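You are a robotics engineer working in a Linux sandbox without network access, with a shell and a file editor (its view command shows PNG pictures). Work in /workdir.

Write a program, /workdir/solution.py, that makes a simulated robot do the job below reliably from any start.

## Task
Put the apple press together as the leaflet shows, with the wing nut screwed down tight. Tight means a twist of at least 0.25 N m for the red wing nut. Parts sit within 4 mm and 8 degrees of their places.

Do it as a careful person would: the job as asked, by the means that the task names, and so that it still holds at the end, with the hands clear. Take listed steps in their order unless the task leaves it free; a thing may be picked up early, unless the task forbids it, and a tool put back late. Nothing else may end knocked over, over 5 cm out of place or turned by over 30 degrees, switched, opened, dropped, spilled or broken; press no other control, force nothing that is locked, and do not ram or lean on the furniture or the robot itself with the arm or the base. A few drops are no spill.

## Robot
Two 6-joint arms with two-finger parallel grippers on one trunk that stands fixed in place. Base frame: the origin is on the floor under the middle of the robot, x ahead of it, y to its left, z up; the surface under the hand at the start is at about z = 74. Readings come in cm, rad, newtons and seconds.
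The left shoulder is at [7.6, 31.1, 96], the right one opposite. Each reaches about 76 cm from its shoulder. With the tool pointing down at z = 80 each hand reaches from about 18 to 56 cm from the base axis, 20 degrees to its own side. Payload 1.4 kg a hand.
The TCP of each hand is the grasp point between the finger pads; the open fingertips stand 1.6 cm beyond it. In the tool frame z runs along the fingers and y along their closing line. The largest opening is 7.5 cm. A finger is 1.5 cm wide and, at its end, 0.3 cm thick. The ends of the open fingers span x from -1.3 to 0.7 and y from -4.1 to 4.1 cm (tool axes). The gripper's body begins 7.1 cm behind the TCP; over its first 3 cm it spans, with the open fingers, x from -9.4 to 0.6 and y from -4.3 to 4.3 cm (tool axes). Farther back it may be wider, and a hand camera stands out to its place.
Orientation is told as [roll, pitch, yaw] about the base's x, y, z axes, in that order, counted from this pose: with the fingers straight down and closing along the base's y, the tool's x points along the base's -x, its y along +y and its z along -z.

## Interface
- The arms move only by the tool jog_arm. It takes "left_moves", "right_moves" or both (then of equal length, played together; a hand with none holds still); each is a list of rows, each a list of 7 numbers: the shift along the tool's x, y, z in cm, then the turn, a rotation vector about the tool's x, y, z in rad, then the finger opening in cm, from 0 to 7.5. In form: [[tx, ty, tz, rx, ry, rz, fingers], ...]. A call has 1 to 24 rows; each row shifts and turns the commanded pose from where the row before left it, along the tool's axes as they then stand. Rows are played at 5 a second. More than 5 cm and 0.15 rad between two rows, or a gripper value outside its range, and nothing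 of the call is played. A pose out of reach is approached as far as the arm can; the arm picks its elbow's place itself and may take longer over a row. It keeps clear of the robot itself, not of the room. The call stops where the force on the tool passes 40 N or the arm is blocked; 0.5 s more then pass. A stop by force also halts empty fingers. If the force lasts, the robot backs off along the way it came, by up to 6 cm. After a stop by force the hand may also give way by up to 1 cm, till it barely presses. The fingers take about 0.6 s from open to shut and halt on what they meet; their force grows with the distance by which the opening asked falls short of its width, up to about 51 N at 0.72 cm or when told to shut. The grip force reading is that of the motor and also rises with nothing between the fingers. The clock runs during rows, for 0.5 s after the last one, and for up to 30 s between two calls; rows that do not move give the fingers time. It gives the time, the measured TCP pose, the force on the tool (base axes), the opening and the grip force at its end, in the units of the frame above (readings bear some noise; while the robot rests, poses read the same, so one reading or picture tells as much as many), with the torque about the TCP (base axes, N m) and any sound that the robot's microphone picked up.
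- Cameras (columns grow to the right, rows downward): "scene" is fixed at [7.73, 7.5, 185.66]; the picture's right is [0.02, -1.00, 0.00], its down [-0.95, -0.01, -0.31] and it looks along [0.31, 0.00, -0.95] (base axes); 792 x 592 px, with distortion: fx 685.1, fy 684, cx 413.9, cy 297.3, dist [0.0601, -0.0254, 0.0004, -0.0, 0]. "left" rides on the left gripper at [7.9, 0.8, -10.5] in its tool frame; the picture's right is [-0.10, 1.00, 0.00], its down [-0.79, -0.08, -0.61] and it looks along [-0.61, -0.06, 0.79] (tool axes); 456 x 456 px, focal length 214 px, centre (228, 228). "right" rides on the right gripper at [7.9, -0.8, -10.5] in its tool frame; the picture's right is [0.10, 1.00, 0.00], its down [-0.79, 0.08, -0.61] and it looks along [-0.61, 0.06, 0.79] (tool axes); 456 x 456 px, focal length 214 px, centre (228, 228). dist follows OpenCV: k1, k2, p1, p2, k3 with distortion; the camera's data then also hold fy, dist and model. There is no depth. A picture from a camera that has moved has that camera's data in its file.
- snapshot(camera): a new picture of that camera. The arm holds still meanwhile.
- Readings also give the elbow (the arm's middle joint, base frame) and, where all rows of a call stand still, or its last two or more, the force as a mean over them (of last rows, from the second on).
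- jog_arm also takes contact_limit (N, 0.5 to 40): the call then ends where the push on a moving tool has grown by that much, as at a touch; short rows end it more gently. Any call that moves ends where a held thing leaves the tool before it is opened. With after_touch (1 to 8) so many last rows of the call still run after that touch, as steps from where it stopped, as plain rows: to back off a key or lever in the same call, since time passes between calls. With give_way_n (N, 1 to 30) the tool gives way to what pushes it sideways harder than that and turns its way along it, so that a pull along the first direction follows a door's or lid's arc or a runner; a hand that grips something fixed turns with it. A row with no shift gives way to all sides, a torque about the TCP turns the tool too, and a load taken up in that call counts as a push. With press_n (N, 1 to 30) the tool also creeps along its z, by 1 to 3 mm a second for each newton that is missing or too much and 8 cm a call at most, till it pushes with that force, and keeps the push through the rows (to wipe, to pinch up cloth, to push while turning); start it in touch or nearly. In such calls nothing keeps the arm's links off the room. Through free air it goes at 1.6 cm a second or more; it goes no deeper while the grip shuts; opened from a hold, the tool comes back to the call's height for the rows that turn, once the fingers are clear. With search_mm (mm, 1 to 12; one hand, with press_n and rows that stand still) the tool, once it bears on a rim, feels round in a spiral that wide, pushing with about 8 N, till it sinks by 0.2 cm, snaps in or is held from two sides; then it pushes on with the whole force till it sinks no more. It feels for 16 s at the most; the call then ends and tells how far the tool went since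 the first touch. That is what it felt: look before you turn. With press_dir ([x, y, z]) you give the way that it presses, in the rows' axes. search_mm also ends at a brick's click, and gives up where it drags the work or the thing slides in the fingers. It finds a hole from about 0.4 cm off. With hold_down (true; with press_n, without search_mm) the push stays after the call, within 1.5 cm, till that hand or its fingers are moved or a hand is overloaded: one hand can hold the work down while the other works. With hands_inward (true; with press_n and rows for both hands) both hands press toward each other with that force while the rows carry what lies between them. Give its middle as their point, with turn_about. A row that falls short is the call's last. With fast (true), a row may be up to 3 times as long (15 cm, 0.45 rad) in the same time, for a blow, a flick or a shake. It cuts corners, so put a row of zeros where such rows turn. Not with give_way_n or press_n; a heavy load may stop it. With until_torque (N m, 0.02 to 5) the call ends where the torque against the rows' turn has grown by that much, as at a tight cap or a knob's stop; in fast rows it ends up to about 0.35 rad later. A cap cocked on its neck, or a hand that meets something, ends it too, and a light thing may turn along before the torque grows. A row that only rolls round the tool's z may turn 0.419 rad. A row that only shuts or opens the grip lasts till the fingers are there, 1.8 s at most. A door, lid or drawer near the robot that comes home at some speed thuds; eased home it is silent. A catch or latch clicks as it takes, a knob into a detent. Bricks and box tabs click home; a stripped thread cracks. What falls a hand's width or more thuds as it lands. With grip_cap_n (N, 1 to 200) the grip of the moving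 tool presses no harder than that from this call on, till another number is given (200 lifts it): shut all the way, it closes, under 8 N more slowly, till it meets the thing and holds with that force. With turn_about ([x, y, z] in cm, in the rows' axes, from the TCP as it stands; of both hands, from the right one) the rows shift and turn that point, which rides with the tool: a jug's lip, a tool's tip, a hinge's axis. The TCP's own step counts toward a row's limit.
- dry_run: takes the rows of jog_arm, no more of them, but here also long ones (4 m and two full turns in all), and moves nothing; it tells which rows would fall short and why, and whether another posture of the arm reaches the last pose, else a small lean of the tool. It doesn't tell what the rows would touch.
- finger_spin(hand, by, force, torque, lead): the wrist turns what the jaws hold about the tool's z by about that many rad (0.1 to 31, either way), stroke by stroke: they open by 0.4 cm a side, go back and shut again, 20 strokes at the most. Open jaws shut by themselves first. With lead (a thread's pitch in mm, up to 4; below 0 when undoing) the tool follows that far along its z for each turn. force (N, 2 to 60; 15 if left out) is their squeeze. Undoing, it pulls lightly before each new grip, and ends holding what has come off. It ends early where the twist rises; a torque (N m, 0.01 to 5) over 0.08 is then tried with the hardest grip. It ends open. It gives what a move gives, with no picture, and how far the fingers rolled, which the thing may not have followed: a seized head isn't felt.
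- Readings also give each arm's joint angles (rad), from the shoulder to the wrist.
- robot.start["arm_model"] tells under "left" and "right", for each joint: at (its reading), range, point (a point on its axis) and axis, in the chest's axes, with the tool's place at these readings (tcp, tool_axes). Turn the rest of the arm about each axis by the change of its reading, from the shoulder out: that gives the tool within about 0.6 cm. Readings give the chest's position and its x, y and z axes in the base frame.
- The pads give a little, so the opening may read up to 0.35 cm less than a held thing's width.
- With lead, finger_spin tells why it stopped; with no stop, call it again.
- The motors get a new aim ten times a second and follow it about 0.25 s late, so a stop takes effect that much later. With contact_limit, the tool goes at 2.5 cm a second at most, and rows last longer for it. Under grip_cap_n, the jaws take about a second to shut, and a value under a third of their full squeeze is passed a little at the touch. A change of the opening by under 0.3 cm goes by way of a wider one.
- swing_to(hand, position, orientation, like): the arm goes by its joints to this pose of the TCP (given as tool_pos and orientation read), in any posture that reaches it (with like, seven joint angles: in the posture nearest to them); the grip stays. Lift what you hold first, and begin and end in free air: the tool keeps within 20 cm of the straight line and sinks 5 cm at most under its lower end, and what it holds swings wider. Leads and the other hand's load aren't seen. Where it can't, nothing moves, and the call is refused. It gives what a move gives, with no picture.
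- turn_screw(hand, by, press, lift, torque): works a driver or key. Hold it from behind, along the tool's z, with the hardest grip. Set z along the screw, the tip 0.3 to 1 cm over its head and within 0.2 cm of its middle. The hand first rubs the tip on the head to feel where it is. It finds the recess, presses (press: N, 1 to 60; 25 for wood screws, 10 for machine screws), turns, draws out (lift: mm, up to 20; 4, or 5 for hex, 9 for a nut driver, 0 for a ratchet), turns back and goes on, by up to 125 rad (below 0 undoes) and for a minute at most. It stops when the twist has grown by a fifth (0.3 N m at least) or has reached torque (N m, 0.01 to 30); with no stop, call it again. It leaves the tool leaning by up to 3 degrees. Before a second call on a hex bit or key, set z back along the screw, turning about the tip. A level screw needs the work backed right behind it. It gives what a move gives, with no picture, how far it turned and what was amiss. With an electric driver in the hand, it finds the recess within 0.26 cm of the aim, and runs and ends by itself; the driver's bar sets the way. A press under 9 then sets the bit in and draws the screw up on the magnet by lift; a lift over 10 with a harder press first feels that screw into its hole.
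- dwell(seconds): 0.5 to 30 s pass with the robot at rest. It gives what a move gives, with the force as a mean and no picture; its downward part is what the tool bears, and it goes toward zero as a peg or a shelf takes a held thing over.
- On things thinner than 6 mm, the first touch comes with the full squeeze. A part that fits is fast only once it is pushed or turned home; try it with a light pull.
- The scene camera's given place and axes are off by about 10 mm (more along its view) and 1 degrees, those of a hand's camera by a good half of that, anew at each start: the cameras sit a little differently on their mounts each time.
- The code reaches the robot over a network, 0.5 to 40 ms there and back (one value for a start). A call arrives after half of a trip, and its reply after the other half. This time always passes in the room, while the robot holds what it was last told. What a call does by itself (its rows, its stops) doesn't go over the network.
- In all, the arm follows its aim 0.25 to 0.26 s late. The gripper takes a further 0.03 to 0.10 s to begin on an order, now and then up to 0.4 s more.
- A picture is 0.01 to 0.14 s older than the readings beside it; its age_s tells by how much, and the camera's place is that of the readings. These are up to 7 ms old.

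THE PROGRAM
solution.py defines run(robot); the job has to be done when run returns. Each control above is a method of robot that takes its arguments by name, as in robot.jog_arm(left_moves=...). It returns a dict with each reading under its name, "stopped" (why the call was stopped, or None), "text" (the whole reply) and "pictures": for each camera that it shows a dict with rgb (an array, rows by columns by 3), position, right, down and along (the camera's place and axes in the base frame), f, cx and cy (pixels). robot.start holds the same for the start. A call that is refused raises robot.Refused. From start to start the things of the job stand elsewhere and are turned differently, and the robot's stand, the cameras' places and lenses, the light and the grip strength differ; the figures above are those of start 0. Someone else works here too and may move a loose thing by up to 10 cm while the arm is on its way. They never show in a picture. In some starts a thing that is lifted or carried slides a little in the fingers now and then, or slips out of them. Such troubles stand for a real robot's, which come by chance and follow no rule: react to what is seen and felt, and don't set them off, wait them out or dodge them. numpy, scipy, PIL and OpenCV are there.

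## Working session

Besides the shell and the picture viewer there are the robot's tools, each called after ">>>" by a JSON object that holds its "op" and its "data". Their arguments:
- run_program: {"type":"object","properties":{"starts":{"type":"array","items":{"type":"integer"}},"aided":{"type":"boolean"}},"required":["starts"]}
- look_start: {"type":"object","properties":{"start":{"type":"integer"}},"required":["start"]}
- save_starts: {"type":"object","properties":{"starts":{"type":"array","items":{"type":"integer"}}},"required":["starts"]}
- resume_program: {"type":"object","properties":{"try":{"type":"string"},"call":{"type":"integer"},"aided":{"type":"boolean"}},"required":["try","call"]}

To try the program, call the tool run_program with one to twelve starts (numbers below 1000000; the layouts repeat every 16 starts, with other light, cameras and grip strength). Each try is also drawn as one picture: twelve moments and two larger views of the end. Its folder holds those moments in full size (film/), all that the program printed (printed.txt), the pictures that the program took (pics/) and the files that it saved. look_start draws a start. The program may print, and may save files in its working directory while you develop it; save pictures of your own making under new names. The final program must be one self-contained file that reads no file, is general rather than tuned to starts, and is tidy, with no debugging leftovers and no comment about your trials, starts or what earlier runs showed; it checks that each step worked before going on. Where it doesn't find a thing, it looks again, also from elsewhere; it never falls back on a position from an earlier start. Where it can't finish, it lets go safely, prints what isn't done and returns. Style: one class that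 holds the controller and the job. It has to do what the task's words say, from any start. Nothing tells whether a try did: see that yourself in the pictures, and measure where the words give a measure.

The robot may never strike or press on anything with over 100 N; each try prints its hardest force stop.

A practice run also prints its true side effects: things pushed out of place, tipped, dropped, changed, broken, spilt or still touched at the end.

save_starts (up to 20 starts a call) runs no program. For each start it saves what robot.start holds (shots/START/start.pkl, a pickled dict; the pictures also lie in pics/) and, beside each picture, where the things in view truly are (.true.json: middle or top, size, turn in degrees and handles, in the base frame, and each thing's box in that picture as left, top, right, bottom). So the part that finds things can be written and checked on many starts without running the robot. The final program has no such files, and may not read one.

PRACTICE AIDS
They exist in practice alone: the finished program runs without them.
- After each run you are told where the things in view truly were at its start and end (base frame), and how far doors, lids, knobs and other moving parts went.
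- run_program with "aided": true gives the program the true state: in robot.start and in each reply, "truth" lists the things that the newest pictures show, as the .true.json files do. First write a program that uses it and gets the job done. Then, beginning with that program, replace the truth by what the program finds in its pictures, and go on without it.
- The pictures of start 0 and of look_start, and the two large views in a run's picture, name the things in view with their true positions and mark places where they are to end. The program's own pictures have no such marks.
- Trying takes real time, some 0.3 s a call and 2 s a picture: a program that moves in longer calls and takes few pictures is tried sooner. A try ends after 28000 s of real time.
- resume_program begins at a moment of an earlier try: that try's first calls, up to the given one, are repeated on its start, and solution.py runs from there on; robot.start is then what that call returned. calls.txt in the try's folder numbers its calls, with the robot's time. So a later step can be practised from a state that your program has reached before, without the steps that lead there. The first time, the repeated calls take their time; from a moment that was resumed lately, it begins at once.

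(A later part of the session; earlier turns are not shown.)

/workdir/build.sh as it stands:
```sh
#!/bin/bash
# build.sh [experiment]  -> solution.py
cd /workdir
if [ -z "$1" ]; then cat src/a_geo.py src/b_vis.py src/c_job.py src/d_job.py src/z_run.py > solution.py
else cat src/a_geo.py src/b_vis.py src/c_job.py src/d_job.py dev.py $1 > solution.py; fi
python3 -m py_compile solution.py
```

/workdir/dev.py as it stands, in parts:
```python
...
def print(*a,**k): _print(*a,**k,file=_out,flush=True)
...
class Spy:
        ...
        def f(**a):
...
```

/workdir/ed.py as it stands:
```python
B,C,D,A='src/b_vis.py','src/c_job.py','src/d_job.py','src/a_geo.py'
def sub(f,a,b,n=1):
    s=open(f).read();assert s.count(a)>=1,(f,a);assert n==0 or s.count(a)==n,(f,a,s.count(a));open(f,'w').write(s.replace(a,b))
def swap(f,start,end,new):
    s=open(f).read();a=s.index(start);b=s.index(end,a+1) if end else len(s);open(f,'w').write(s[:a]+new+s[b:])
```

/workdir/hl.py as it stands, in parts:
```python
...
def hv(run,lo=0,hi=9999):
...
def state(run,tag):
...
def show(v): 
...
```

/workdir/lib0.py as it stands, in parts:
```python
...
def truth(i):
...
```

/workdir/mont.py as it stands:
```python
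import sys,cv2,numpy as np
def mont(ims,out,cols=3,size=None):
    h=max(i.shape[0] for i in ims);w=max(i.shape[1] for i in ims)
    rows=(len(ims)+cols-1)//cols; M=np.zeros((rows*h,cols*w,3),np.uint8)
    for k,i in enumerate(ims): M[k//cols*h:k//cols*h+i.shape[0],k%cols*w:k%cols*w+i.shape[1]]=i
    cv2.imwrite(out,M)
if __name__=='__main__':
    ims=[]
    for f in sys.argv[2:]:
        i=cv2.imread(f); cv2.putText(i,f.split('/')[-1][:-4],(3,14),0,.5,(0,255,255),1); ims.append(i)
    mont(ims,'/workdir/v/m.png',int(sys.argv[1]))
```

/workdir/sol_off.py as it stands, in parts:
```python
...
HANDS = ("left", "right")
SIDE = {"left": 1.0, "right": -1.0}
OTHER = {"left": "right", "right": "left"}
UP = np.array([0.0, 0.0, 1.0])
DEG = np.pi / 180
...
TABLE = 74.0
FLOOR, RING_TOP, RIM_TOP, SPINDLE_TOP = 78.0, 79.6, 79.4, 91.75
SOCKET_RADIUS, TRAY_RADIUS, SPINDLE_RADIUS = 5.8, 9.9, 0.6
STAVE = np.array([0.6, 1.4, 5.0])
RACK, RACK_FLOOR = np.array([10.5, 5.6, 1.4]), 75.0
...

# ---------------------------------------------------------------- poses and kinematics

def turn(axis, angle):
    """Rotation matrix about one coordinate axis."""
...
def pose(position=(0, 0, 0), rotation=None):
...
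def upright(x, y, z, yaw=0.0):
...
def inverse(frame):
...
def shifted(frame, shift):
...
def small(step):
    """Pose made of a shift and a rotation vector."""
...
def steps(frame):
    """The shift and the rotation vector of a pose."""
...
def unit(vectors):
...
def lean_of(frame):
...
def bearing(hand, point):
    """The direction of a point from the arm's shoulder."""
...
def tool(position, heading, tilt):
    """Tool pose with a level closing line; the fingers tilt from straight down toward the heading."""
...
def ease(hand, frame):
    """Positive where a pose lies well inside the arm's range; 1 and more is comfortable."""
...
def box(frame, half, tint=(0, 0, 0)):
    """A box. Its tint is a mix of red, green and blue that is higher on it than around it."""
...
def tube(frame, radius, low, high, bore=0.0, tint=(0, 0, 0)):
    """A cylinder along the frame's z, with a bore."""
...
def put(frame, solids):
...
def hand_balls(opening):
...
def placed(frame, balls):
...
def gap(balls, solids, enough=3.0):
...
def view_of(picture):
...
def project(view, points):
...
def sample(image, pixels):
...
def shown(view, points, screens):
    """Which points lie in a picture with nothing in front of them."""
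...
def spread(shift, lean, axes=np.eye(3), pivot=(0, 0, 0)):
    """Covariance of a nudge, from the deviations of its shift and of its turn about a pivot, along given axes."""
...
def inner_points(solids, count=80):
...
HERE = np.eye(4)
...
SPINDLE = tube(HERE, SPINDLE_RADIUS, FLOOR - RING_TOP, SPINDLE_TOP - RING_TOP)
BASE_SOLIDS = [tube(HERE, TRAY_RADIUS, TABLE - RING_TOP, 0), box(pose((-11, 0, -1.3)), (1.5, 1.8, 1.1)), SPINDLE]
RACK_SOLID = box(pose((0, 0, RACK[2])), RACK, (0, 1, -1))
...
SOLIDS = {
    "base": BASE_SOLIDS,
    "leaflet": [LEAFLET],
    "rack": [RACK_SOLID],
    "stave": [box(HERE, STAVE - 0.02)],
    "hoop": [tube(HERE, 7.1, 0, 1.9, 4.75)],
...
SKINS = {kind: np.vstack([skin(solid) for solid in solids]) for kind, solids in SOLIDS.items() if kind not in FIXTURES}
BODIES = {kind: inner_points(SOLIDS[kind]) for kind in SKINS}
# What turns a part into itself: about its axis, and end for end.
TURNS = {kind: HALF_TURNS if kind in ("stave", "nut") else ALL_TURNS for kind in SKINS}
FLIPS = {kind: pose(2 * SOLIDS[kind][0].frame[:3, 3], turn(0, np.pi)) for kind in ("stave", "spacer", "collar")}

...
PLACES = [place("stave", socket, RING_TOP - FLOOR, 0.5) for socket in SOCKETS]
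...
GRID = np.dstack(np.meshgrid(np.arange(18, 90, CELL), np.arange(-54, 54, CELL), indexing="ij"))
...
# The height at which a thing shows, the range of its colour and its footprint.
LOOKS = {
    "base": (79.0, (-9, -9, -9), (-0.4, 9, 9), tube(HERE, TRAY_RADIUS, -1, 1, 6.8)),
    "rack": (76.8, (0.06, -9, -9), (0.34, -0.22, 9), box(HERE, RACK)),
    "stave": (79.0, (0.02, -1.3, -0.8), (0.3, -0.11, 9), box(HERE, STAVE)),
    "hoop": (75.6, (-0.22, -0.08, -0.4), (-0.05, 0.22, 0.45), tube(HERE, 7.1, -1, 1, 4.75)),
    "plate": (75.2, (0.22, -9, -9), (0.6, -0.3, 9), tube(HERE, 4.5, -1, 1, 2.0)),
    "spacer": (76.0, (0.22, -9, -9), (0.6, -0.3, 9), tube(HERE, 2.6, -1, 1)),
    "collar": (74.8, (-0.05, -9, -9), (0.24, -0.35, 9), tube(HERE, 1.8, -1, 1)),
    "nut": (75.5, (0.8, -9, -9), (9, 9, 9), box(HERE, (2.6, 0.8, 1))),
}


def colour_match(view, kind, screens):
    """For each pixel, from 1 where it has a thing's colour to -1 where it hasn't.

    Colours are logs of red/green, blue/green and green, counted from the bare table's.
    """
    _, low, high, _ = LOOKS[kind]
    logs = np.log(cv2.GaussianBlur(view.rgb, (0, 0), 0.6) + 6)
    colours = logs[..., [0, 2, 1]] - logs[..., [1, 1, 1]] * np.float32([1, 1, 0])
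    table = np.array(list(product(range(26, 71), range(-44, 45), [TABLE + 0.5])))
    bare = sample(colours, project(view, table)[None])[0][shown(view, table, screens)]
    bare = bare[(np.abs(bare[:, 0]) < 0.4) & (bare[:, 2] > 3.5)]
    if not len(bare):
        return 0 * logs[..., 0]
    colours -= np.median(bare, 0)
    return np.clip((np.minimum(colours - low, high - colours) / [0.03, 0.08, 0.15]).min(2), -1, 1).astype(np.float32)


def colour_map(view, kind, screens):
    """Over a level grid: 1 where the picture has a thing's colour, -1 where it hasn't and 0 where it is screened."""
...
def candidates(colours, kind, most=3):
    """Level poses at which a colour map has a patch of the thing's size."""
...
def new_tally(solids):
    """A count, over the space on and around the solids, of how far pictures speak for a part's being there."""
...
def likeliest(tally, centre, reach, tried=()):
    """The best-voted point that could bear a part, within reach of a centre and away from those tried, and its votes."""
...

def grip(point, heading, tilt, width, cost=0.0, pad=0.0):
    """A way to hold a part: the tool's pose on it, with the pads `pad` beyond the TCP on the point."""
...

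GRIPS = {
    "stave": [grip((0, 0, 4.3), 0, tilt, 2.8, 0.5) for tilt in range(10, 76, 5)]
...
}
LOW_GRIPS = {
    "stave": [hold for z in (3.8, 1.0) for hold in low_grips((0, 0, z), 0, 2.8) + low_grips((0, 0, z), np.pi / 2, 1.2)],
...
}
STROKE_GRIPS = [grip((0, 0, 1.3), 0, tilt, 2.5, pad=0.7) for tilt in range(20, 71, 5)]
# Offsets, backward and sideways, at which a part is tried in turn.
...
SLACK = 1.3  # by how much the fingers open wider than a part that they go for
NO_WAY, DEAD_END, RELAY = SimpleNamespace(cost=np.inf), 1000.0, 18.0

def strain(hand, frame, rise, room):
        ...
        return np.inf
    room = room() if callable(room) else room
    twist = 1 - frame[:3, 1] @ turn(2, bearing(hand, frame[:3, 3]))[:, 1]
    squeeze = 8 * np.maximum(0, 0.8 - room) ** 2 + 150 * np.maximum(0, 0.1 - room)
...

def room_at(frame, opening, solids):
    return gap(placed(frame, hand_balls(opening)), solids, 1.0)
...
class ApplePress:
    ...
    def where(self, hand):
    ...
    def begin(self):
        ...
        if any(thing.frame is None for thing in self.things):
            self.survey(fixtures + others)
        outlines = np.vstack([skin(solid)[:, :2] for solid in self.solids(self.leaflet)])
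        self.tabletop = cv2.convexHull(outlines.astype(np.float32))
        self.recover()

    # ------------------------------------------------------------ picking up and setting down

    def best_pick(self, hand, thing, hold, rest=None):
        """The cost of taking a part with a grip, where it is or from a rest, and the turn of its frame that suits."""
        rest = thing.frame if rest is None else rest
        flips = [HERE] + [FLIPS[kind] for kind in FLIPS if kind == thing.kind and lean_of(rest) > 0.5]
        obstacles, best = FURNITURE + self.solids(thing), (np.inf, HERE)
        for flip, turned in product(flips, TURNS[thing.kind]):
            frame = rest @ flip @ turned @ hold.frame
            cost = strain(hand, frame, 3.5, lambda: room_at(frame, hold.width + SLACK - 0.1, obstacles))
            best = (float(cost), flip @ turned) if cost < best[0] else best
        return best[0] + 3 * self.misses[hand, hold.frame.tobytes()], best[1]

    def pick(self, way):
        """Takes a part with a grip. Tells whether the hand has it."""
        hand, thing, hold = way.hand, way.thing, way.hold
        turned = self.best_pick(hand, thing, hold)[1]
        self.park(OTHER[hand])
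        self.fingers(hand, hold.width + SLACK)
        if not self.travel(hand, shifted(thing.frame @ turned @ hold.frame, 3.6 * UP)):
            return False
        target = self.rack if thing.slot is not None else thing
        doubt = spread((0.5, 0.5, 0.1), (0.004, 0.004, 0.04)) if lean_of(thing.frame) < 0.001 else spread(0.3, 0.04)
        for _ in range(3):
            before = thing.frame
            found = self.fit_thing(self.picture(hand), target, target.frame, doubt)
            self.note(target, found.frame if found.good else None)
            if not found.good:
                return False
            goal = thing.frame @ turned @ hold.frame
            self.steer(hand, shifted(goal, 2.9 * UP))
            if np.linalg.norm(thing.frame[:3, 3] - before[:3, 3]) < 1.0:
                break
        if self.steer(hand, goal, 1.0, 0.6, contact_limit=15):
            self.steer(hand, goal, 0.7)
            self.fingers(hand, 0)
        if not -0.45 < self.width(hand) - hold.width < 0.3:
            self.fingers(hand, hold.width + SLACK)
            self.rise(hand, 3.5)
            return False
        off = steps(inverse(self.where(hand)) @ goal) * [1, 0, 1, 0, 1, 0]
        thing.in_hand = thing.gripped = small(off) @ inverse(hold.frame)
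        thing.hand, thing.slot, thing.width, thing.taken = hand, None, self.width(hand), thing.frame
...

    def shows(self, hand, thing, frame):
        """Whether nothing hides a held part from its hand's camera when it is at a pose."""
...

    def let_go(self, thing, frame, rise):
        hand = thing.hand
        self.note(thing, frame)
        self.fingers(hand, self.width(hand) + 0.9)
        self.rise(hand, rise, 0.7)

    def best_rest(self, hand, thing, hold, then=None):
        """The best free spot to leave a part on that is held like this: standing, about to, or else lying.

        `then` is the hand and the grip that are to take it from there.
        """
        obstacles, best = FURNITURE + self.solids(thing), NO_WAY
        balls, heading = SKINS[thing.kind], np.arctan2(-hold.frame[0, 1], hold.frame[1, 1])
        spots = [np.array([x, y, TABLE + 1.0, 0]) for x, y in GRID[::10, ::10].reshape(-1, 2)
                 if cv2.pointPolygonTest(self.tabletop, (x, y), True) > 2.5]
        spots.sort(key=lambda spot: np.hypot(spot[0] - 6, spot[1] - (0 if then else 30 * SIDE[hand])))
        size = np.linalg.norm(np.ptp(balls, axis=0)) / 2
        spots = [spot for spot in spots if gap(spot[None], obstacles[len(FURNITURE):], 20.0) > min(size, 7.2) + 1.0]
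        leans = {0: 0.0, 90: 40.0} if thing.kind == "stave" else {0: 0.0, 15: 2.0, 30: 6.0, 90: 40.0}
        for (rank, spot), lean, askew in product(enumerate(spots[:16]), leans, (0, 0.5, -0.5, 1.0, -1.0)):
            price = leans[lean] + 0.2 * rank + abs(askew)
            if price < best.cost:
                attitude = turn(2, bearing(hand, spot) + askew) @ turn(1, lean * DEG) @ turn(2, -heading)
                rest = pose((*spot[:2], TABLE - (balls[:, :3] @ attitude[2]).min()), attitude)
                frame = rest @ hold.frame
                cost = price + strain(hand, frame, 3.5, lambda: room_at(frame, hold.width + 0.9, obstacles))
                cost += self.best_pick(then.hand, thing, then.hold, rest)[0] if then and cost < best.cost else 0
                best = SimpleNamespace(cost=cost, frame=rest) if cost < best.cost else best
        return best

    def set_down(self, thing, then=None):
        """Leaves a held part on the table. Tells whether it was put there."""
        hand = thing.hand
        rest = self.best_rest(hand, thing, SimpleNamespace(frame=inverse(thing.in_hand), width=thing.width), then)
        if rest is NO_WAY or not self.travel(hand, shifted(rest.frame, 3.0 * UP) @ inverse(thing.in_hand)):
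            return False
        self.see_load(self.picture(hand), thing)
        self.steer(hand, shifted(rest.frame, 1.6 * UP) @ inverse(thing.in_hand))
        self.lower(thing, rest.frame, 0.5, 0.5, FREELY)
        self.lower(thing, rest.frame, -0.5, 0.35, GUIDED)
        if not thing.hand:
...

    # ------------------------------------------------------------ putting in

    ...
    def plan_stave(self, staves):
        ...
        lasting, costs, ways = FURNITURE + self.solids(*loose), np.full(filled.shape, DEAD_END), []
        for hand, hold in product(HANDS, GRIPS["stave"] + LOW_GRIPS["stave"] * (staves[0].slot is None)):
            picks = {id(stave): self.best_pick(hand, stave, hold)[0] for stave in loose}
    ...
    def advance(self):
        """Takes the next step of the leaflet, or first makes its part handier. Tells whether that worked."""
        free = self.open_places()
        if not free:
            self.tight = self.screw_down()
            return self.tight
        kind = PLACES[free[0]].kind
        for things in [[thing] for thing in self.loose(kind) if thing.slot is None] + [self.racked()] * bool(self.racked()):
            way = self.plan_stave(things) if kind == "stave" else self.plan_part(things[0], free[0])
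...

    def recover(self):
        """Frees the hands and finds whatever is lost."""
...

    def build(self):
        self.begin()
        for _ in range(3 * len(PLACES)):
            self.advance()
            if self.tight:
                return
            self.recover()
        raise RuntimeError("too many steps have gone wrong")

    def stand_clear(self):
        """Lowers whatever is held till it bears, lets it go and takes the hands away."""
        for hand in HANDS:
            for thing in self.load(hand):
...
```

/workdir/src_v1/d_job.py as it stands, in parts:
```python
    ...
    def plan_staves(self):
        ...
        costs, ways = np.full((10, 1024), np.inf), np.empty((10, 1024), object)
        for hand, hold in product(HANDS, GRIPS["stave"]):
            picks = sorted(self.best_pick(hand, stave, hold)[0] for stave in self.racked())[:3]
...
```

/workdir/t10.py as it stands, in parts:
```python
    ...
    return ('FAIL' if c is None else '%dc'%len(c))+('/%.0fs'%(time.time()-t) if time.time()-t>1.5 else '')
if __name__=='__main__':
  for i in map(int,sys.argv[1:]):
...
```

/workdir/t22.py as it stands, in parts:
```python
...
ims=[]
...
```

```bash
cd /workdir && cat > t26.py <<'P'
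from hl import *
D=pickle.load(open('pix.pkl','rb'));K=np.array([d[0] for d in D]);A=np.array([d[1:] for d in D],float)
def rgb(c): return np.exp(np.c_[c[:,0]+c[:,2],c[:,2],c[:,1]+c[:,2]])-6
X,R=rgb(A[:,4:7]+A[:,7:10]),rgb(A[:,7:10])
print('ref green',np.percentile(R[:,1],[0,10,50,90,100]))
for name,o in (('50',50+0*R),('.45g',.45*R[:,1:2]),('.45rgb',.45*R)):
    l=np.log(np.maximum(X,0)+o)-np.log(R+o);r=l[:,0]-l[:,1]+.05*l[:,1];b=l[:,2]-l[:,1]-.15*l[:,1]
    print(name)
    for c in ('stave','rack','spacer','collar'):
        print('  %-7s'%c,' '.join('%d/%d'%(100*np.median(r[m]),100*np.median(b[m])) for s in (1,0) for ri in range(7) if (m:=(K==c)&(A[:,0]==s)&(A[:,1]==ri)).sum()>20))
P
NB=1 python3 t26.py; cat t17.py | head -40; ls shots/116
```

```text
ref green [ 56.15  71.64  87.76 110.87 167.33]
50
  stave   7/-21 10/-28 9/-24 7/-20 8/-24 10/-22 9/-32 8/-23 7/-20 9/-23 8/-24 9/-23 9/-22 9/-22
  rack    10/-30 9/-31 13/-33 10/-29 12/-31 14/-36 14/-36 12/-32 10/-30 13/-32 13/-30 13/-32 14/-33 14/-34
  spacer  21/-41 21/-46 22/-45 21/-45 21/-42 23/-51 20/-48 21/-39 20/-47 23/-44 21/-44 21/-36 22/-46
  collar  9/-62 6/-65 9/-64 7/-64 9/-62 9/-61 8/-69 7/-42 5/-43 7/-52 7/-48 10/-45 8/-50
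.45g
  stave   7/-24 10/-31 10/-29 8/-23 8/-27 11/-25 10/-34 8/-24 8/-22 10/-25 8/-24 10/-24 10/-23 10/-23
  rack    11/-34 9/-35 14/-40 11/-34 12/-33 16/-43 14/-37 13/-34 11/-36 14/-36 13/-32 14/-34 15/-36 14/-36
  spacer  23/-47 23/-54 24/-58 23/-55 22/-46 26/-65 20/-50 21/-40 22/-53 24/-47 22/-46 22/-37 22/-49
  collar  10/-70 7/-76 10/-82 8/-79 10/-69 10/-78 9/-71 7/-41 5/-47 7/-53 7/-50 11/-48 9/-53
.45rgb
  stave   7/-28 9/-37 9/-30 7/-25 9/-32 10/-25 11/-48 8/-26 7/-21 9/-26 8/-28 9/-25 10/-25 9/-25
  rack    11/-41 9/-42 13/-42 11/-37 12/-37 15/-46 13/-41 12/-37 10/-41 14/-38 12/-33 13/-38 14/-38 14/-42
  spacer  22/-58 22/-69 23/-64 22/-63 21/-53 25/-72 20/-62 21/-49 21/-68 23/-52 21/-54 21/-41 23/-56
  collar  9/-80 6/-92 9/-90 7/-90 9/-78 10/-88 9/-86 7/-57 5/-60 7/-59 8/-60 11/-52 9/-67
import time,sys,json,pickle
exec(open('solution.py').read())
from lib0 import truth,load
np.set_printoptions(suppress=True,precision=1,linewidth=200)
class R: Refused=Exception
_fit=fit;last=[]
def fit(*a,**k):
    r=_fit(*a,**k);last.append(r);return r
for i in map(int,sys.argv[1:]):
    r=R();r.start=load(i);j=ApplePress(r)
    v=view_of(r.start['pictures']['scene']);v.name='scene'
    j.find(v,j.base)
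    if j.base.frame is None: print(i,'no base');continue
    j.first_base=j.base.frame;j.see_base(v);t=time.time();j.find(v,j.leaflet);dt=time.time()-t;f=last[-1]
    s='%d L %s yaw %.0f sh %.2f/%d %.1fs'%(i,(f.frame-j.base.frame)[:2,3],yaw_of(f.frame)*57.3,f.share,f.count,dt)
    T=truth(i);miss=[]
    for t in [j.rack]+j.parts[10:]:
        j.find(v,t)
        if t.frame is None: miss.append(t.kind)
        elif t is not j.rack and min(np.linalg.norm(t.frame[:2,3]-x['centre'][:2]) for x in T)>2: miss.append('WRONG'+t.kind)
    print(s,miss,flush=True)
pics
start.pkl
```

```bash
cd /workdir && cp -r src src_v5 && python3 - <<'P'
from ed import *
swap(B,'LOOKS = {','def colour_map','''LOOKS = {
    "base": (79.0, (-9, -9, -9), (-0.2, 9, 9), tube(HERE, TRAY_RADIUS, -1, 1, 6.8)),
    "rack": (76.8, (0.055, -9, -9), (0.2, -0.14, 9), box(HERE, RACK)),
    "stave": (79.0, (0.04, -0.42, -9), (0.135, -0.09, 9), box(HERE, STAVE)),
    "hoop": (75.6, (-0.16, -0.06, -0.3), (-0.035, 0.16, 0.33), tube(HERE, 7.1, -1, 1, 4.75)),
    "plate": (75.2, (0.15, -9, -9), (0.36, -0.15, 9), tube(HERE, 4.5, -1, 1, 2.0)),
    "spacer": (76.0, (0.15, -9, -9), (0.36, -0.15, 9), tube(HERE, 2.6, -1, 1)),
    "collar": (74.8, (-0.03, -9, -9), (0.15, -0.34, 9), tube(HERE, 1.8, -1, 1)),
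    "nut": (75.5, (0.38, -9, -9), (9, 9, 9), box(HERE, (2.6, 0.8, 1))),
}
# From the logs of red, green and blue to a redness and a blueness that shade leaves alone, and a brightness.
COLOUR_AXES = np.float32([[1, -0.95, 0], [0, -1.15, 1], [0, 1, 0]])


def colour_match(view, kind, screens):
    """For each pixel, from 1 where it has a thing's colour to -1 where it hasn't. Colours count from the bare table's."""
    _, low, high, _ = LOOKS[kind]
    colours = np.log(cv2.GaussianBlur(view.rgb, (0, 0), 0.6) + 50) @ COLOUR_AXES.T
    table = np.array(list(product(range(26, 71), range(-44, 45), [TABLE + 0.5])))
    bare = sample(colours, project(view, table)[None])[0][shown(view, table, screens)]
    bare = bare[(np.abs(bare[:, 0] - 0.3) < 0.27) & (bare[:, 2] > 4.35)]
    if not len(bare):
        return 0 * colours[..., 0]
    colours -= np.median(bare, 0)
    return np.clip((np.minimum(colours - low, high - colours) / [0.02, 0.05, 0.1]).min(2), -1, 1).astype(np.float32)


''')
sub(B,'''BASE_SOLIDS = [tube(HERE, TRAY_RADIUS, TABLE - RING_TOP, 0), box(pose((-11, 0, -1.3)), (1.5, 1.8, 1.1)), SPINDLE]''',
'''BASE_SOLIDS = [tube(HERE, TRAY_RADIUS, TABLE - RING_TOP, FLOOR - RING_TOP), tube(HERE, 7.0, -2, 0, 4.8),
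               tube(HERE, TRAY_RADIUS, -2, RIM_TOP - RING_TOP, 9.5), box(pose((-11, 0, -1.3)), (1.5, 1.8, 1.1)), SPINDLE]''')
P
grep -n "^def swap" -A8 ed.py; ./build.sh; python3 t17.py 0 1 2 3 4 5 6 7 8 9 10 11 12 13 14 15 116 117 118 119 120 121 122 123 124 125 126 127 128 129 130 131 | awk '{printf "%s:",$1; for(i=1;i<=NF;i++) if($i ~ /^\[(\x27|\])/ || $i ~ /\x27/) printf "%s",$i; printf " "}'; NB= python3 t22.py
```

```text
4:def swap(f,start,end,new):
5-    s=open(f).read();a=s.index(start);b=s.index(end,a+1) if end else len(s);open(f,'w').write(s[:a]+new+s[b:])
0:['nut'] 1:['plate','spacer','collar'] 2:['WRONGplate','collar','nut'] 3:['plate'] 4:['spacer'] 5:['spacer'] 6:[] 7:['spacer','collar'] 8:['WRONGhoop','WRONGplate','WRONGspacer','spacer','WRONGcollar','nut'] 9:['WRONGplate','WRONGspacer','collar','WRONGnut'] 10:['nut'] 11:[] 12:['WRONGhoop','plate','WRONGspacer','spacer','collar','WRONGnut'] 13:['spacer','nut'] 14:['collar'] 15:['spacer'] 116:['spacer'] 117:[] 118:[] 119:['WRONGhoop','WRONGplate','WRONGspacer','spacer','collar','WRONGnut'] 120:['WRONGspacer','WRONGspacer','nut'] 121: 122:['WRONGhoop','WRONGplate','WRONGspacer','WRONGspacer','WRONGcollar','nut'] 123:[] 124:['hoop'] 125:['spacer','spacer'] 126:[] 127:['spacer'] 128:['nut'] 129:['spacer'] 130:['collar','nut'] 131:['WRONGplate','WRONGspacer','WRONGcollar','WRONGnut'] 
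```

View /workdir/v/m.png

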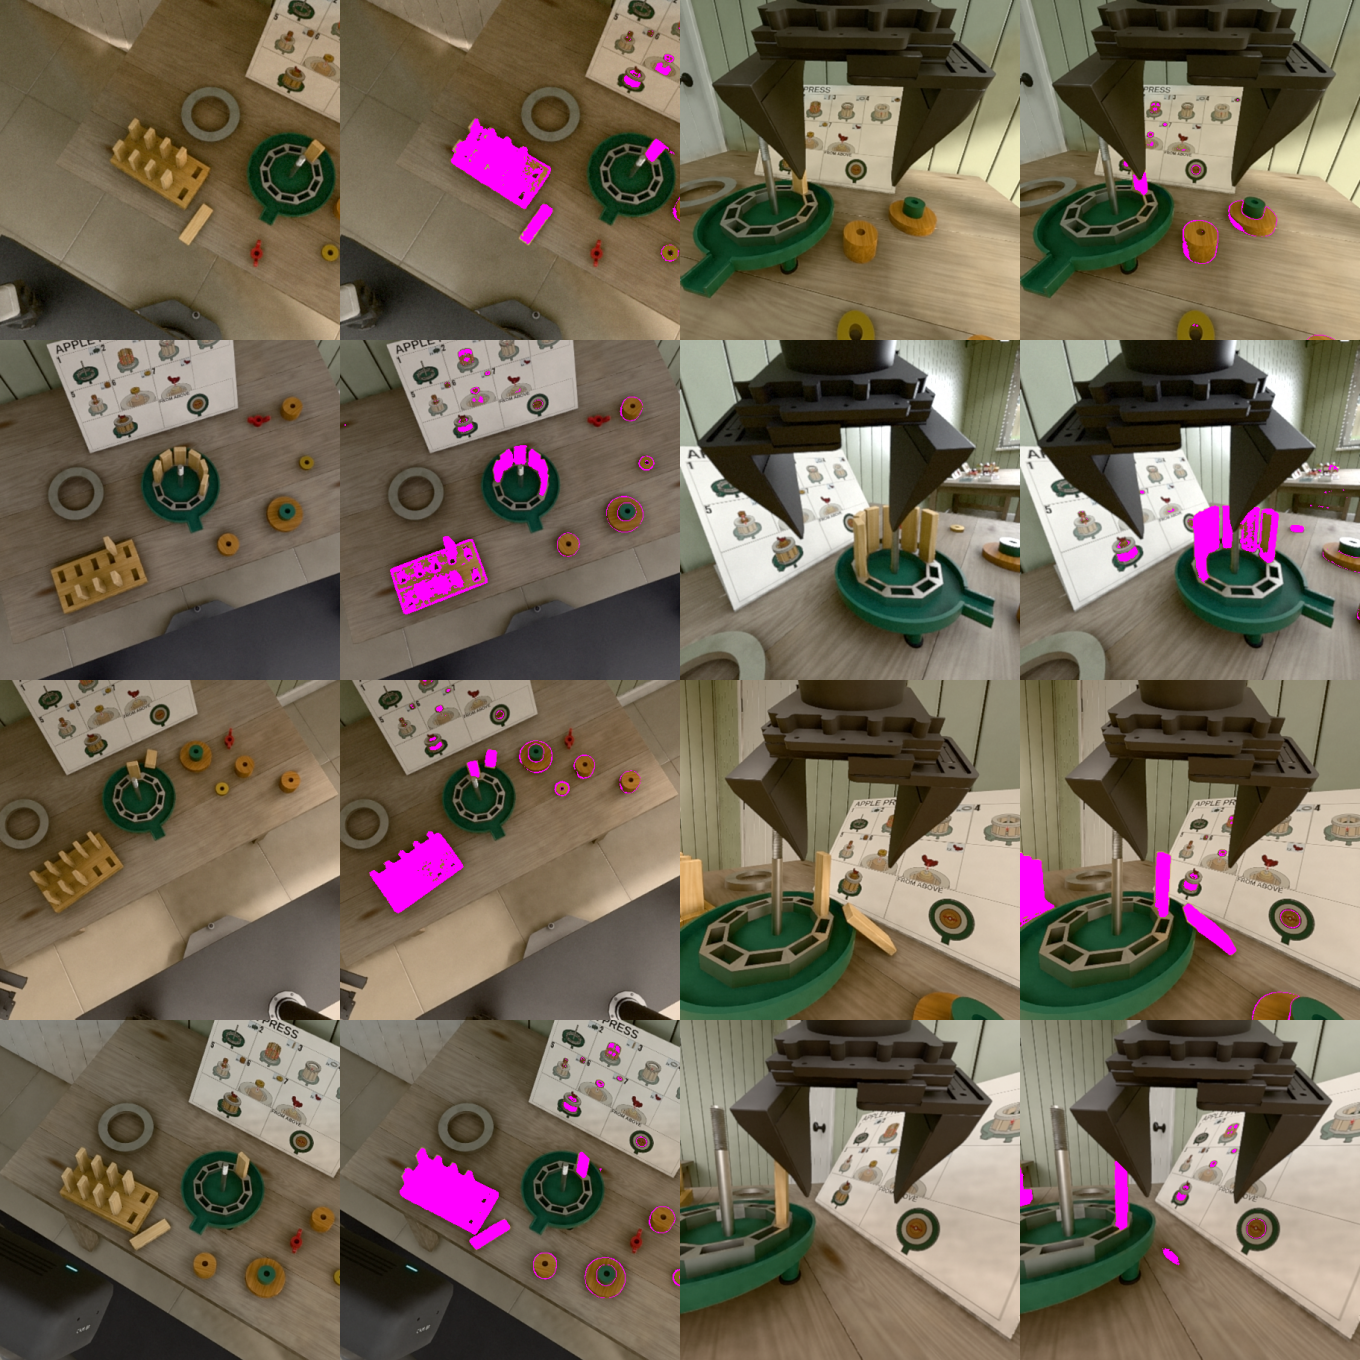

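```bash
cd /workdir && L="0 1 2 3 4 5 6 7 8 9 10 11 12 13 14 15 116 117 118 119 120 121 122 123 124 125 126 127 128 129 130 131"; python3 t17.py $L | sed 's/ L .*s \[/ [/; s/WRONG[a-z]*//g' | tr -d "'," > /tmp/new.txt; cat src_v4/[a-d]_*.py > solution.py; python3 t17.py $L | sed 's/ L .*s \[/ [/; s/WRONG[a-z]*//g' | tr -d "'," > /tmp/old.txt; diff /tmp/old.txt /tmp/new.txt; grep 121 /tmp/old.txt; ./build.sh
```

```text
Still running in the background as job /tmp/bash_jobs.1000/20e42c483813 (pid 7143).
```

```bash
cat /tmp/bash_jobs.1000/20e42c483813/stdout; tail -3 /tmp/bash_jobs.1000/20e42c483813/stderr
```

```text
3c3
< 2 [ spacer collar nut]
---
> 2 [ collar nut]
5,6c5,6
< 4 []
< 5 [spacer spacer]
---
> 4 [spacer]
> 5 [spacer]
13c13
< 12 [ plate   collar ]
---
> 12 [ plate  spacer collar ]
16c16
< 15 []
---
> 15 [spacer]
121 no base
```

```bash
cd /workdir && cat > t27.py <<'P'
from hl import *
from lib0 import truth,load
class R: Refused=Exception
ims=[]
for i in (4,15,12,5,116,129):
    r=R();r.start=load(i);j=ApplePress(r)
    v=view_of(r.start['pictures']['scene']);v.name='scene'
    j.find(v,j.base);j.first_base=j.base.frame;j.see_base(v);j.find(v,j.leaflet)
    for t in [j.rack]+j.parts[10:12]: j.find(v,t)
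    t=j.parts[12];sc=j.screens(v,t);C=candidates(colour_map(v,'spacer',sc),'spacer')
    print(i,[(s[:2,3].round().tolist(),'%.2f/%d'%((f:=j.fit_thing(v,t,upright(*s[:2,3],TABLE),spread((.6,.6,.05),(.003,.003,.1)))).share,f.count)) for s in C],[x['centre'][:2] for x in truth(i) if 'spacer' in x['name']])
    im=show(v);m=colour_match(v,'spacer',sc);im[m>0]=(255,0,255);ims.append(cv2.resize(im,None,fx=.55,fy=.55,interpolation=cv2.INTER_AREA))
mont(ims,'v/m.png',3)
P
python3 t27.py
```

```text
4 [([61.0, -18.0], '0.88/123'), ([69.0, -26.0], '0.31/69'), ([69.0, -29.0], '0.43/50')] [[47.4, -30.4], [59.3, -18.1]]
15 [([33.0, -19.0], '0.46/52'), ([61.0, -32.0], '0.77/49'), ([32.0, -23.0], '0.36/48')] [[41.4, -38.6], [60.6, -32.1]]
12 [([44.0, -44.0], '0.75/123'), ([42.0, -41.0], '0.75/123')] [[39.2, -43.7], [47.5, -24.7]]
5 [([34.0, -20.0], '0.45/51'), ([42.0, -30.0], '0.84/30'), ([35.0, -23.0], '0.43/49')] [[44.0, -30.6], [46.6, -39.9]]
116 [([60.0, -18.0], '0.85/122'), ([66.0, -28.0], '0.40/50'), ([69.0, -25.0], '0.44/51')] [[47.4, -30.4], [59.3, -18.1]]
129 [([54.0, -23.0], '0.78/122'), ([61.0, -13.0], '0.32/81'), ([63.0, -11.0], '0.51/50')] [[45.1, -33.0], [55.1, -24.1]]
```

View /workdir/v/m.png

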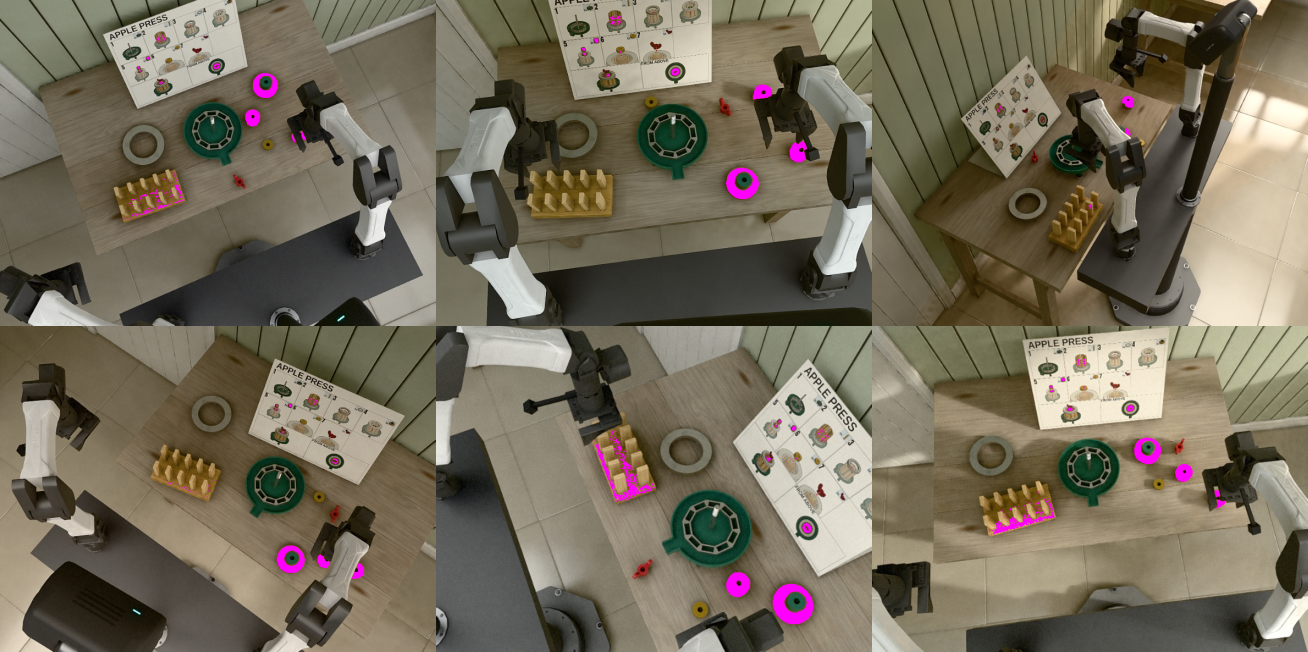

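```bash
cd /workdir && python3 - <<'P'
from ed import *
sub(B,'(0.15, -9, -9), (0.36','(0.165, -9, -9), (0.36',2)
sub(B,'''BODIES = {kind: inner_points(SOLIDS[kind]) for kind in SKINS}''','''BODIES = {kind: inner_points(SOLIDS[kind][:1 if kind == "plate" else None]) for kind in SKINS}  # of the part's colour''')
sub(B,'for kind in ("stave", "spacer", "collar")}','for kind in ("stave", "hoop", "spacer", "collar")}')
swap(C,'def grip(point','GRIPS = {','''def grip(point, heading, tilt, width, cost=0.0, pad=0.0, roll=0.0):
    """A way to hold a part: the tool's pose on it, with the pads `pad` beyond the TCP on the point."""
    frame = tool(point, heading, tilt * DEG) @ upright(0, 0, -pad, roll)
    return SimpleNamespace(frame=frame, width=width, cost=cost + ((min(abs(tilt), 75) - 25) / 25) ** 2)


def any_grips(point, heading, width):
    """Grips from all sides, for a part that has fallen over."""
    return [grip(point, heading, tilt, width, 6 * pad, pad) for tilt in range(-120, 136, 15) for pad in (0.6, 1.3, 1.6)]


''')
swap(C,'LOW_GRIPS = {','STROKE_GRIPS','''RESCUE_GRIPS = {
    "stave": [hold for z in (4.0, 1.5) for hold in any_grips((0, 0, z), 0, 2.8) + any_grips((0, 0, z), np.pi / 2, 1.2)],
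    "hoop": any_grips((0, 5.9, 1.0), 0, 2.4) + any_grips((0, -5.9, 1.0), 0, 2.4),
    "plate": any_grips((0, 0, 3.2), 0, 4.0) + [grip((-3.6, 0, 0.9), 0, 90, 1.8, 4, 0.7, side * np.pi / 2) for side in (1, -1)],
    "spacer": any_grips((0, 0, 2.0), 0, 5.2),
    "collar": any_grips((0, 0, 0.7), 0, 3.6),
    "nut": any_grips((0, 0, 2.1), np.pi / 2, 5.95) + any_grips((0, 0, 1.0), 0, 2.5),
}
''')
swap(C,'def room_at','# ------','''def room_at(frame, opening, solids, guard=0.0):
    """The gap round a hand. All but its fingers' ends counts as bigger by `guard`."""
    balls = hand_balls(opening)
    balls[:, 3] += guard * (balls[:, 2] < -3)
    return gap(placed(frame, balls), solids, 1.0)


def drawn_off(frame, height):
    """A pose of the tool raised along its pads."""
    return shifted(frame, height * unit(UP - frame[2, 1] * frame[:3, 1]))


''')
swap(D,'    def best_pick','    def shows','''    def best_pick(self, hand, thing, hold, rest=None):
        """The cost of taking a part with a grip, where it is or from a rest, and the turn of its frame that suits."""
        rest = thing.frame if rest is None else rest
        flips = [HERE] + [FLIPS[kind] for kind in FLIPS if kind == thing.kind and lean_of(rest) > 1]
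        obstacles, best = FURNITURE + self.solids(thing), (np.inf, HERE)
        for flip, turned in product(flips, TURNS[thing.kind]):
            frame = rest @ flip @ turned @ hold.frame
            if frame[2, 2] < -0.1 and ease(hand, frame) > 0:
                room = room_at(frame, hold.width + SLACK - 0.1, obstacles, 0.3)
                cost = strain(hand, frame, 3.5, room) + DEAD_END * (room < -0.1)
                best = (float(cost), flip @ turned) if cost < best[0] else best
        return best[0] + 3 * self.misses[hand, hold.frame.tobytes()], best[1]

    def pick(self, way):
        """Takes a part with a grip. Tells whether the hand has it."""
        hand, thing, hold = way.hand, way.thing, way.hold
        turned = self.best_pick(hand, thing, hold)[1]
        self.park(OTHER[hand])
        self.fingers(hand, hold.width + SLACK)
        if not self.travel(hand, drawn_off(thing.frame @ turned @ hold.frame, 3.6)):
            return False
        target, lean = self.rack if thing.slot is not None else thing, 0.004 if lean_of(thing.frame) < 0.001 else 0.02
        for _ in range(3):
            before = thing.frame
            found = self.fit_thing(self.picture(hand), target, target.frame, spread((0.5, 0.5, 0.1), (lean, lean, 0.04)))
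            self.note(target, found.frame if found.good else None)
            if not found.good:
                return False
            goal = thing.frame @ turned @ hold.frame
            self.steer(hand, drawn_off(goal, 2.9))
            if np.linalg.norm(thing.frame[:3, 3] - before[:3, 3]) < 1.0:
                break
        if self.steer(hand, goal, 1.0, 0.6, contact_limit=15):
            self.steer(hand, goal, 0.7)
        if self.where(hand)[2, 3] < goal[2, 3] + 0.5:
            self.fingers(hand, 0)
        if not -0.45 < self.width(hand) - hold.width < 0.3:
            self.fingers(hand, hold.width + SLACK)
            self.steer(hand, drawn_off(self.where(hand), 3.5))
            self.note(target, None)
            return False
        off = steps(inverse(self.where(hand)) @ goal) * [1, 0, 1, 0, 1, 0]
        thing.in_hand = thing.gripped = small(off) @ inverse(hold.frame)
        thing.hand, thing.slot, thing.width, thing.taken = hand, None, self.width(hand), thing.frame
        thing.slid = thing.checked = False
        return self.rise(hand, 3.0, 0.5)

''')
sub(C,'''    room = room() if callable(room) else room
''','')
swap(D,'    def let_go','    # ------------------------------------------------------------ putting in','''    def let_go(self, thing, frame, rise):
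        hand = thing.hand
        self.note(thing, frame)
        self.fingers(hand, self.width(hand) + 0.9)
        self.steer(hand, drawn_off(self.where(hand), rise), 1.0, 0.7)

    def best_rest(self, hand, thing, hold, then=None, limit=np.inf):
        """The best free spot to leave a part on that is held like this: standing, about to, or else lying.

        `then` is the hand and the grip that are to take it from there. Costs over the limit are of no interest.
        """
        obstacles, best = FURNITURE + self.solids(thing), NO_WAY
        balls, heading = SKINS[thing.kind], np.arctan2(hold.frame[1, 2], hold.frame[0, 2])
        spots = [np.array([x, y, TABLE + 1.0, 0]) for x, y in GRID[::10, ::10].reshape(-1, 2)
                 if cv2.pointPolygonTest(self.tabletop, (x, y), True) > 2.5]
        spots.sort(key=lambda spot: np.hypot(spot[0] - 6, spot[1] - (0 if then else 30 * SIDE[hand])))
        size = np.linalg.norm(np.ptp(balls, axis=0)) / 2
        spots = [spot for spot in spots if gap(spot[None], obstacles[len(FURNITURE):], 20.0) > min(size, 7.2) + 1.0]
        for (rank, spot), lean, askew in product(enumerate(spots[:20]), REST_LEANS[thing.kind], np.arange(-2.4, 2.5, 0.4)):
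            price = (lean / 12) ** 2 + 0.2 * rank + abs(askew)
            attitude = turn(2, bearing(hand, spot) + askew) @ turn(1, lean * DEG) @ turn(2, -heading)
            rest = pose((*spot[:2], TABLE - (balls[:, :3] @ attitude[2]).min()), attitude)
            frame = rest @ hold.frame
            if price < min(best.cost, limit) and ease(hand, frame) > 0:
                room = room_at(frame, hold.width + 0.9, obstacles, 0.3)
                cost = price + strain(hand, frame, 3.5, room)
                cost += self.best_pick(then.hand, thing, then.hold, rest)[0] if then and cost < best.cost else 0
                best = SimpleNamespace(cost=cost, frame=rest) if cost < best.cost else best
        return best

    def set_down(self, thing, then=None):
        """Leaves a held part on the table. Tells whether it was put there."""
        hand = thing.hand
        rest = self.best_rest(hand, thing, SimpleNamespace(frame=inverse(thing.in_hand), width=thing.width), then)
        if rest is NO_WAY or not self.travel(hand, shifted(rest.frame, 3.0 * UP) @ inverse(thing.in_hand)):
            return False
        standing = lean_of(rest.frame) < 0.001
        self.see_load(self.picture(hand), thing)
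        self.steer(hand, shifted(rest.frame, 1.6 * UP) @ inverse(thing.in_hand))
        self.lower(thing, rest.frame, 0.4, 0.5, FREELY)
        self.lower(thing, rest.frame, -0.4 if standing else 0.1, 0.3, GUIDED)
        if not thing.hand:
            return False
        self.let_go(thing, rest.frame if standing else None, 3.5)
        return True

    def plan_move(self, thing, then=None):
        """The best way to take up a part that lies awkwardly, so that it can be left handier."""
        ways, best = [], NO_WAY
        for hand, hold in product(HANDS, GRIPS[thing.kind] + RESCUE_GRIPS[thing.kind] * (thing.slot is None)):
            cost = self.best_pick(hand, thing, hold)[0] + hold.cost
            ways.append(SimpleNamespace(cost=cost, thing=thing, hand=hand, hold=hold, then=then))
        for way in sorted(ways, key=lambda way: way.cost):
            if way.cost < best.cost:
                way.cost += self.best_rest(way.hand, thing, way.hold, then, best.cost - way.cost).cost
                best = way if way.cost < best.cost else best
        return best

''')
sub(C,'STROKE_GRIPS = ','''# The leans, in degrees, at which a part may be left on the table. From all but the last it comes to stand.
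REST_LEANS = {"stave": (0, 90), "hoop": (0, 20, 40, 90), "plate": (0, 20, 45, 90), "spacer": (0, 15, 30, 90),
              "collar": (0, 20, 45, 90), "nut": (0, 15, 30, 90)}
STROKE_GRIPS = ''')
sub(D,'''product(HANDS, GRIPS["stave"] + LOW_GRIPS["stave"] * (staves[0].slot is None))''','''product(HANDS, GRIPS["stave"])''')
swap(D,'        kind = PLACES[free[0]].kind\n','    def recover','''        kind, ways = PLACES[free[0]].kind, []
        for things in [[thing] for thing in self.loose(kind) if thing.slot is None] + [self.racked()] * bool(self.racked()):
            ways.append(self.plan_stave(things) if kind == "stave" else self.plan_part(things[0], free[0]))
            if ways[-1].cost >= DEAD_END and things[0].slot is None:
                ways.append(self.plan_move(things[0]))
            if ways[-1].cost < DEAD_END:
                break
        way = min(ways, key=lambda way: way.cost)
        if not np.isfinite(way.cost):
            raise RuntimeError(f"neither hand can get at the {kind}")
        worked = self.install(way) if hasattr(way, "place") else self.pick(way) and self.set_down(way.thing, way.then)
        self.misses[way.hand, way.hold.frame.tobytes()] += not worked

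''')
sub(D,'''            self.tight = self.screw_down()
            return self.tight
''','''            self.tight = self.screw_down()
            return
''')
sub(D,'"""Takes the next step of the leaflet, or first makes its part handier. Tells whether that worked."""','"""Takes the next step of the leaflet, or first makes its part handier."""')
swap(D,'    def build','    def stand_clear','''    def build(self):
        self.begin()
        tries = Counter()
        while not self.tight:
            self.recover()
            done = sum(thing.place is not None for thing in self.parts)
            tries[done] += 1
            if tries[done] > PATIENCE:
                raise RuntimeError("the same step keeps going wrong")
            self.advance()

''')
sub(C,'NO_WAY, DEAD_END','PATIENCE = 10  # how often a step is tried\nNO_WAY, DEAD_END')
sub(C,'''            self.survey(fixtures + others)
        outlines''','''            self.survey(fixtures + others)
        outlines''')
sub(C,'''        self.tabletop = cv2.convexHull(outlines.astype(np.float32))
        self.recover()
''','''        self.tabletop = cv2.convexHull(outlines.astype(np.float32))
''')
P
./build.sh
cat > t28.py <<'P'
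# offline replay of hunts
from hl import *
import time
def lost_truth(j,thing,V):
    for v in V:
        c=[t for t in v.truth or [] if thing.kind in t['name'] and 'stand' not in t['name']]
        known=[o.frame[:3,3]+o.frame[:3,:3]@SOLIDS[o.kind][0].frame[:3,3] for o in j.parts if o.kind==thing.kind and o.frame is not None]
        c=[t for t in c if all(np.linalg.norm(k-t['centre'])>2.2 for k in known)]
        if c: return c[0]
def hunts(pat='029*'):
    for d in sorted(glob.glob('runs/'+pat)):
        run=d[5:];N=sorted(int(re.findall(r'hunt(\d+)',f)[0]) for f in glob.glob(d+'/state_hunt*.pkl'))
        for a,b in zip(N,N[1:]+[9999]):
            j=state(run,'hunt%d'%a);thing=[t for t in j.parts if t.frame is None][0];V=hv(run,a,b);yield run,a,j,thing,V
def refresh(v):
    "swap in the present base solids"
    k=[i for i,s in enumerate(v.screens) if s.bore==0 and abs(s.half[0]-9.9)<1e-6 and abs(s.half[2]-2.8)<1e-6]
    if k: f=v.screens[k[0]].frame@pose((0,0,2.8));v.screens[k[0]:k[0]+3]=put(f,BASE_SOLIDS)
def count(j,tally,v,thing):
    j.screens=lambda view,*w:view.screens
    j.count_in(tally,v,thing)
if __name__=='__main__':
  for run,a,j,thing,V in hunts():
    if len(sys.argv)>1 and not any(k in '%s/%d/%s'%(run[9:],a,thing.kind) for k in sys.argv[1:]): continue
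    for v in V: refresh(v)
    T=lost_truth(j,thing,V)
    tally=new_tally(FURNITURE[:1]+j.solids());count(j,tally,V[0],thing)
    last=j.base.frame[:3,3] if thing.last is None else thing.last
    s1,v1=likeliest(tally,last,np.inf);s2,v2=likeliest(tally,last,np.inf,[s1])
    o='%s/%d %s'%(run[9:],a,thing.kind)
    if T is None: print(o,'no truth',s1,'%.2f'%v1);continue
    c=np.array(T['centre']);o+=' T%s t%d | d %.0f (%.2f) d %.0f (%.2f)'%(c,T['tilt'],np.linalg.norm(s1-c),v1,np.linalg.norm(s2-c),v2)
    W=[v for v in V[1:] if v.name!='scene' and np.linalg.norm(v.frame[:3,3]-c)<32 and shown(v,c+np.random.default_rng(0).normal(0,1,(30,3))+UP,v.screens).mean()>.5][:3]
    for k,v in enumerate(W):
        count(j,tally,v,thing)
        if k:
            t=time.time();n,vv=likeliest(tally,c,8);f=j.recognise(thing,tally,n,W[:k+1])
            if f is None: o+=' | none(%.2f)'%vv;continue
            m=placed(f,SKINS[thing.kind])[:,:3];m=(m.max(0)+m.min(0))/2
            o+=' | err %.1f lean %.0f v%.1f %.0fs'%(np.linalg.norm(m-c),lean_of(f)*57.3,votes_for(tally,thing.kind,f[:3,:3],f[:3,3]),time.time()-t);break
    print(o,flush=True)
P
timeout 560 python3 t28.py
```

```text
33/79 stave T[68.7 -1.6 77.9] t48 | d 5 (0.99) d 1 (0.96) | err 0.6 lean 48 v2.5 5s
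33/341 stave T[52.3 30.  80. ] t6 | d 33 (0.61) d 33 (0.58) | err 1.9 lean 104 v0.5 5s
33/769 hoop T[63.9 22.7 77.6] t22 | d 5 (0.89) d 5 (0.83) | err 0.8 lean 158 v0.3 8s
33/1012 plate T[ 62.9 -13.2  76.1] t0 | d 4 (0.97) d 4 (0.93) | none(1.24) | none(1.70)
36/77 stave T[39.5 10.  74.6] t90 | d 4 (0.75) d 2 (0.65) | err 0.5 lean 90 v2.0 6s
36/567 stave T[51.1 27.  81.8] t0 | d 6 (0.84) d 3 (0.80) | err 0.6 lean 179 v1.6 6s
36/1030 hoop T[64.3 20.2 74.9] t0 | d 7 (1.00) d 6 (0.98) | err 0.6 lean 180 v1.7 10s
36/1046 plate T[ 61.7 -27.4  76.1] t0 | d 3 (0.96) d 4 (0.92) | err 0.4 lean 0 v0.1 4s
36/1141 plate T[ 52.8 -29.6  77.9] t26 | d 4 (0.51) d 4 (0.49) | none(1.32)
39/79 stave T[30.5 -1.9 75.4] t90 | d 3 (0.89) d 2 (0.87) | err 1.0 lean 89 v3.0 6s
39/347 stave T[39.5 17.4 81.8] t0 | d 7 (0.82) d 3 (0.81) | none(1.96) | none(1.99)
39/506 hoop T[56.7 22.5 74.9] t0 | d 7 (1.00) d 7 (0.98) | err 1.0 lean 180 v1.0 9s
39/525 plate T[ 43.5 -14.   76.9] t136 | d 4 (0.90) d 2 (0.88) | err 2.2 lean 136 v2.9 6s
41/78 stave T[31.9 10.8 74.6] t90 | d 4 (0.71) d 2 (0.63) | err 0.8 lean 90 v2.0 5s
41/185 stave T[31.9 10.8 74.6] t90 | d 1 (0.97) d 4 (0.94)
41/272 stave T[31.9 10.8 74.6] t90 | d 1 (0.71) d 4 (0.69) | err 1.0 lean 90 v1.8 5s
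41/385 stave T[39.  18.9 77.4] t90 | d 11 (0.87) d 12 (0.80)
41/505 hoop T[52.8 30.8 74.9] t0 | d 8 (0.98) d 7 (0.94) | err 1.0 lean 179 v1.1 11s
41/526 plate T[ 35.6 -16.3  76.1] t0 | d 2 (0.98) d 4 (0.94) | err 1.2 lean 0 v0.2 4s
41/549 plate T[ 35.6 -16.3  76.1] t0 | d 4 (0.99) d 4 (0.99) | err 1.3 lean 0 v0.2 4s
41/570 plate T[ 35.6 -16.3  76.1] t0 | d 4 (0.99) d 4 (0.99) | err 1.2 lean 0 v0.7 7s
41/621 spacer T[35.2 -3.2 75.7] t0 | d 2 (0.98) d 3 (0.96) | err 1.1 lean 1 v2.7 5s
41/713 collar T[49.3 -3.3 81.6] t84 | d 27 (0.03) d 59 (0.00)
41/996 collar T[49.3 -3.3 81.6] t84 | d 27 (0.07) d 59 (0.00)
43/181 stave T[49.9 33.7 75.4] t90 | d 6 (0.79) d 9 (0.78)
43/380 stave T[55.  10.4 80.2] t80 | d 2 (0.92) d 5 (0.75)
43/500 hoop T[59.  39.6 74.9] t0 | d 7 (0.99) d 6 (0.97) | err 0.9 lean 180 v1.2 11s
43/521 plate T[48.1  0.7 79. ] t60 | d 3 (0.94) d 5 (0.91) | err 0.9 lean 60 v0.7 5s
43/541 plate T[44.7 -6.3 76.9] t134 | d 1 (0.93) d 3 (0.90) | err 2.2 lean 134 v2.8 8s
43/553 plate T[46.7 -5.9 76.9] t136 | d 5 (1.00) d 2 (0.99) | err 1.8 lean 136 v3.0 8s
43/564 plate T[47.  -7.4 76.9] t136 | d 2 (1.00) d 3 (0.98) | err 1.6 lean 136 v2.9 9s
43/576 plate T[48.3 -9.3 76.9] t136 | d 2 (1.00) d 4 (0.98) | err 1.1 lean 136 v1.0 7s
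```

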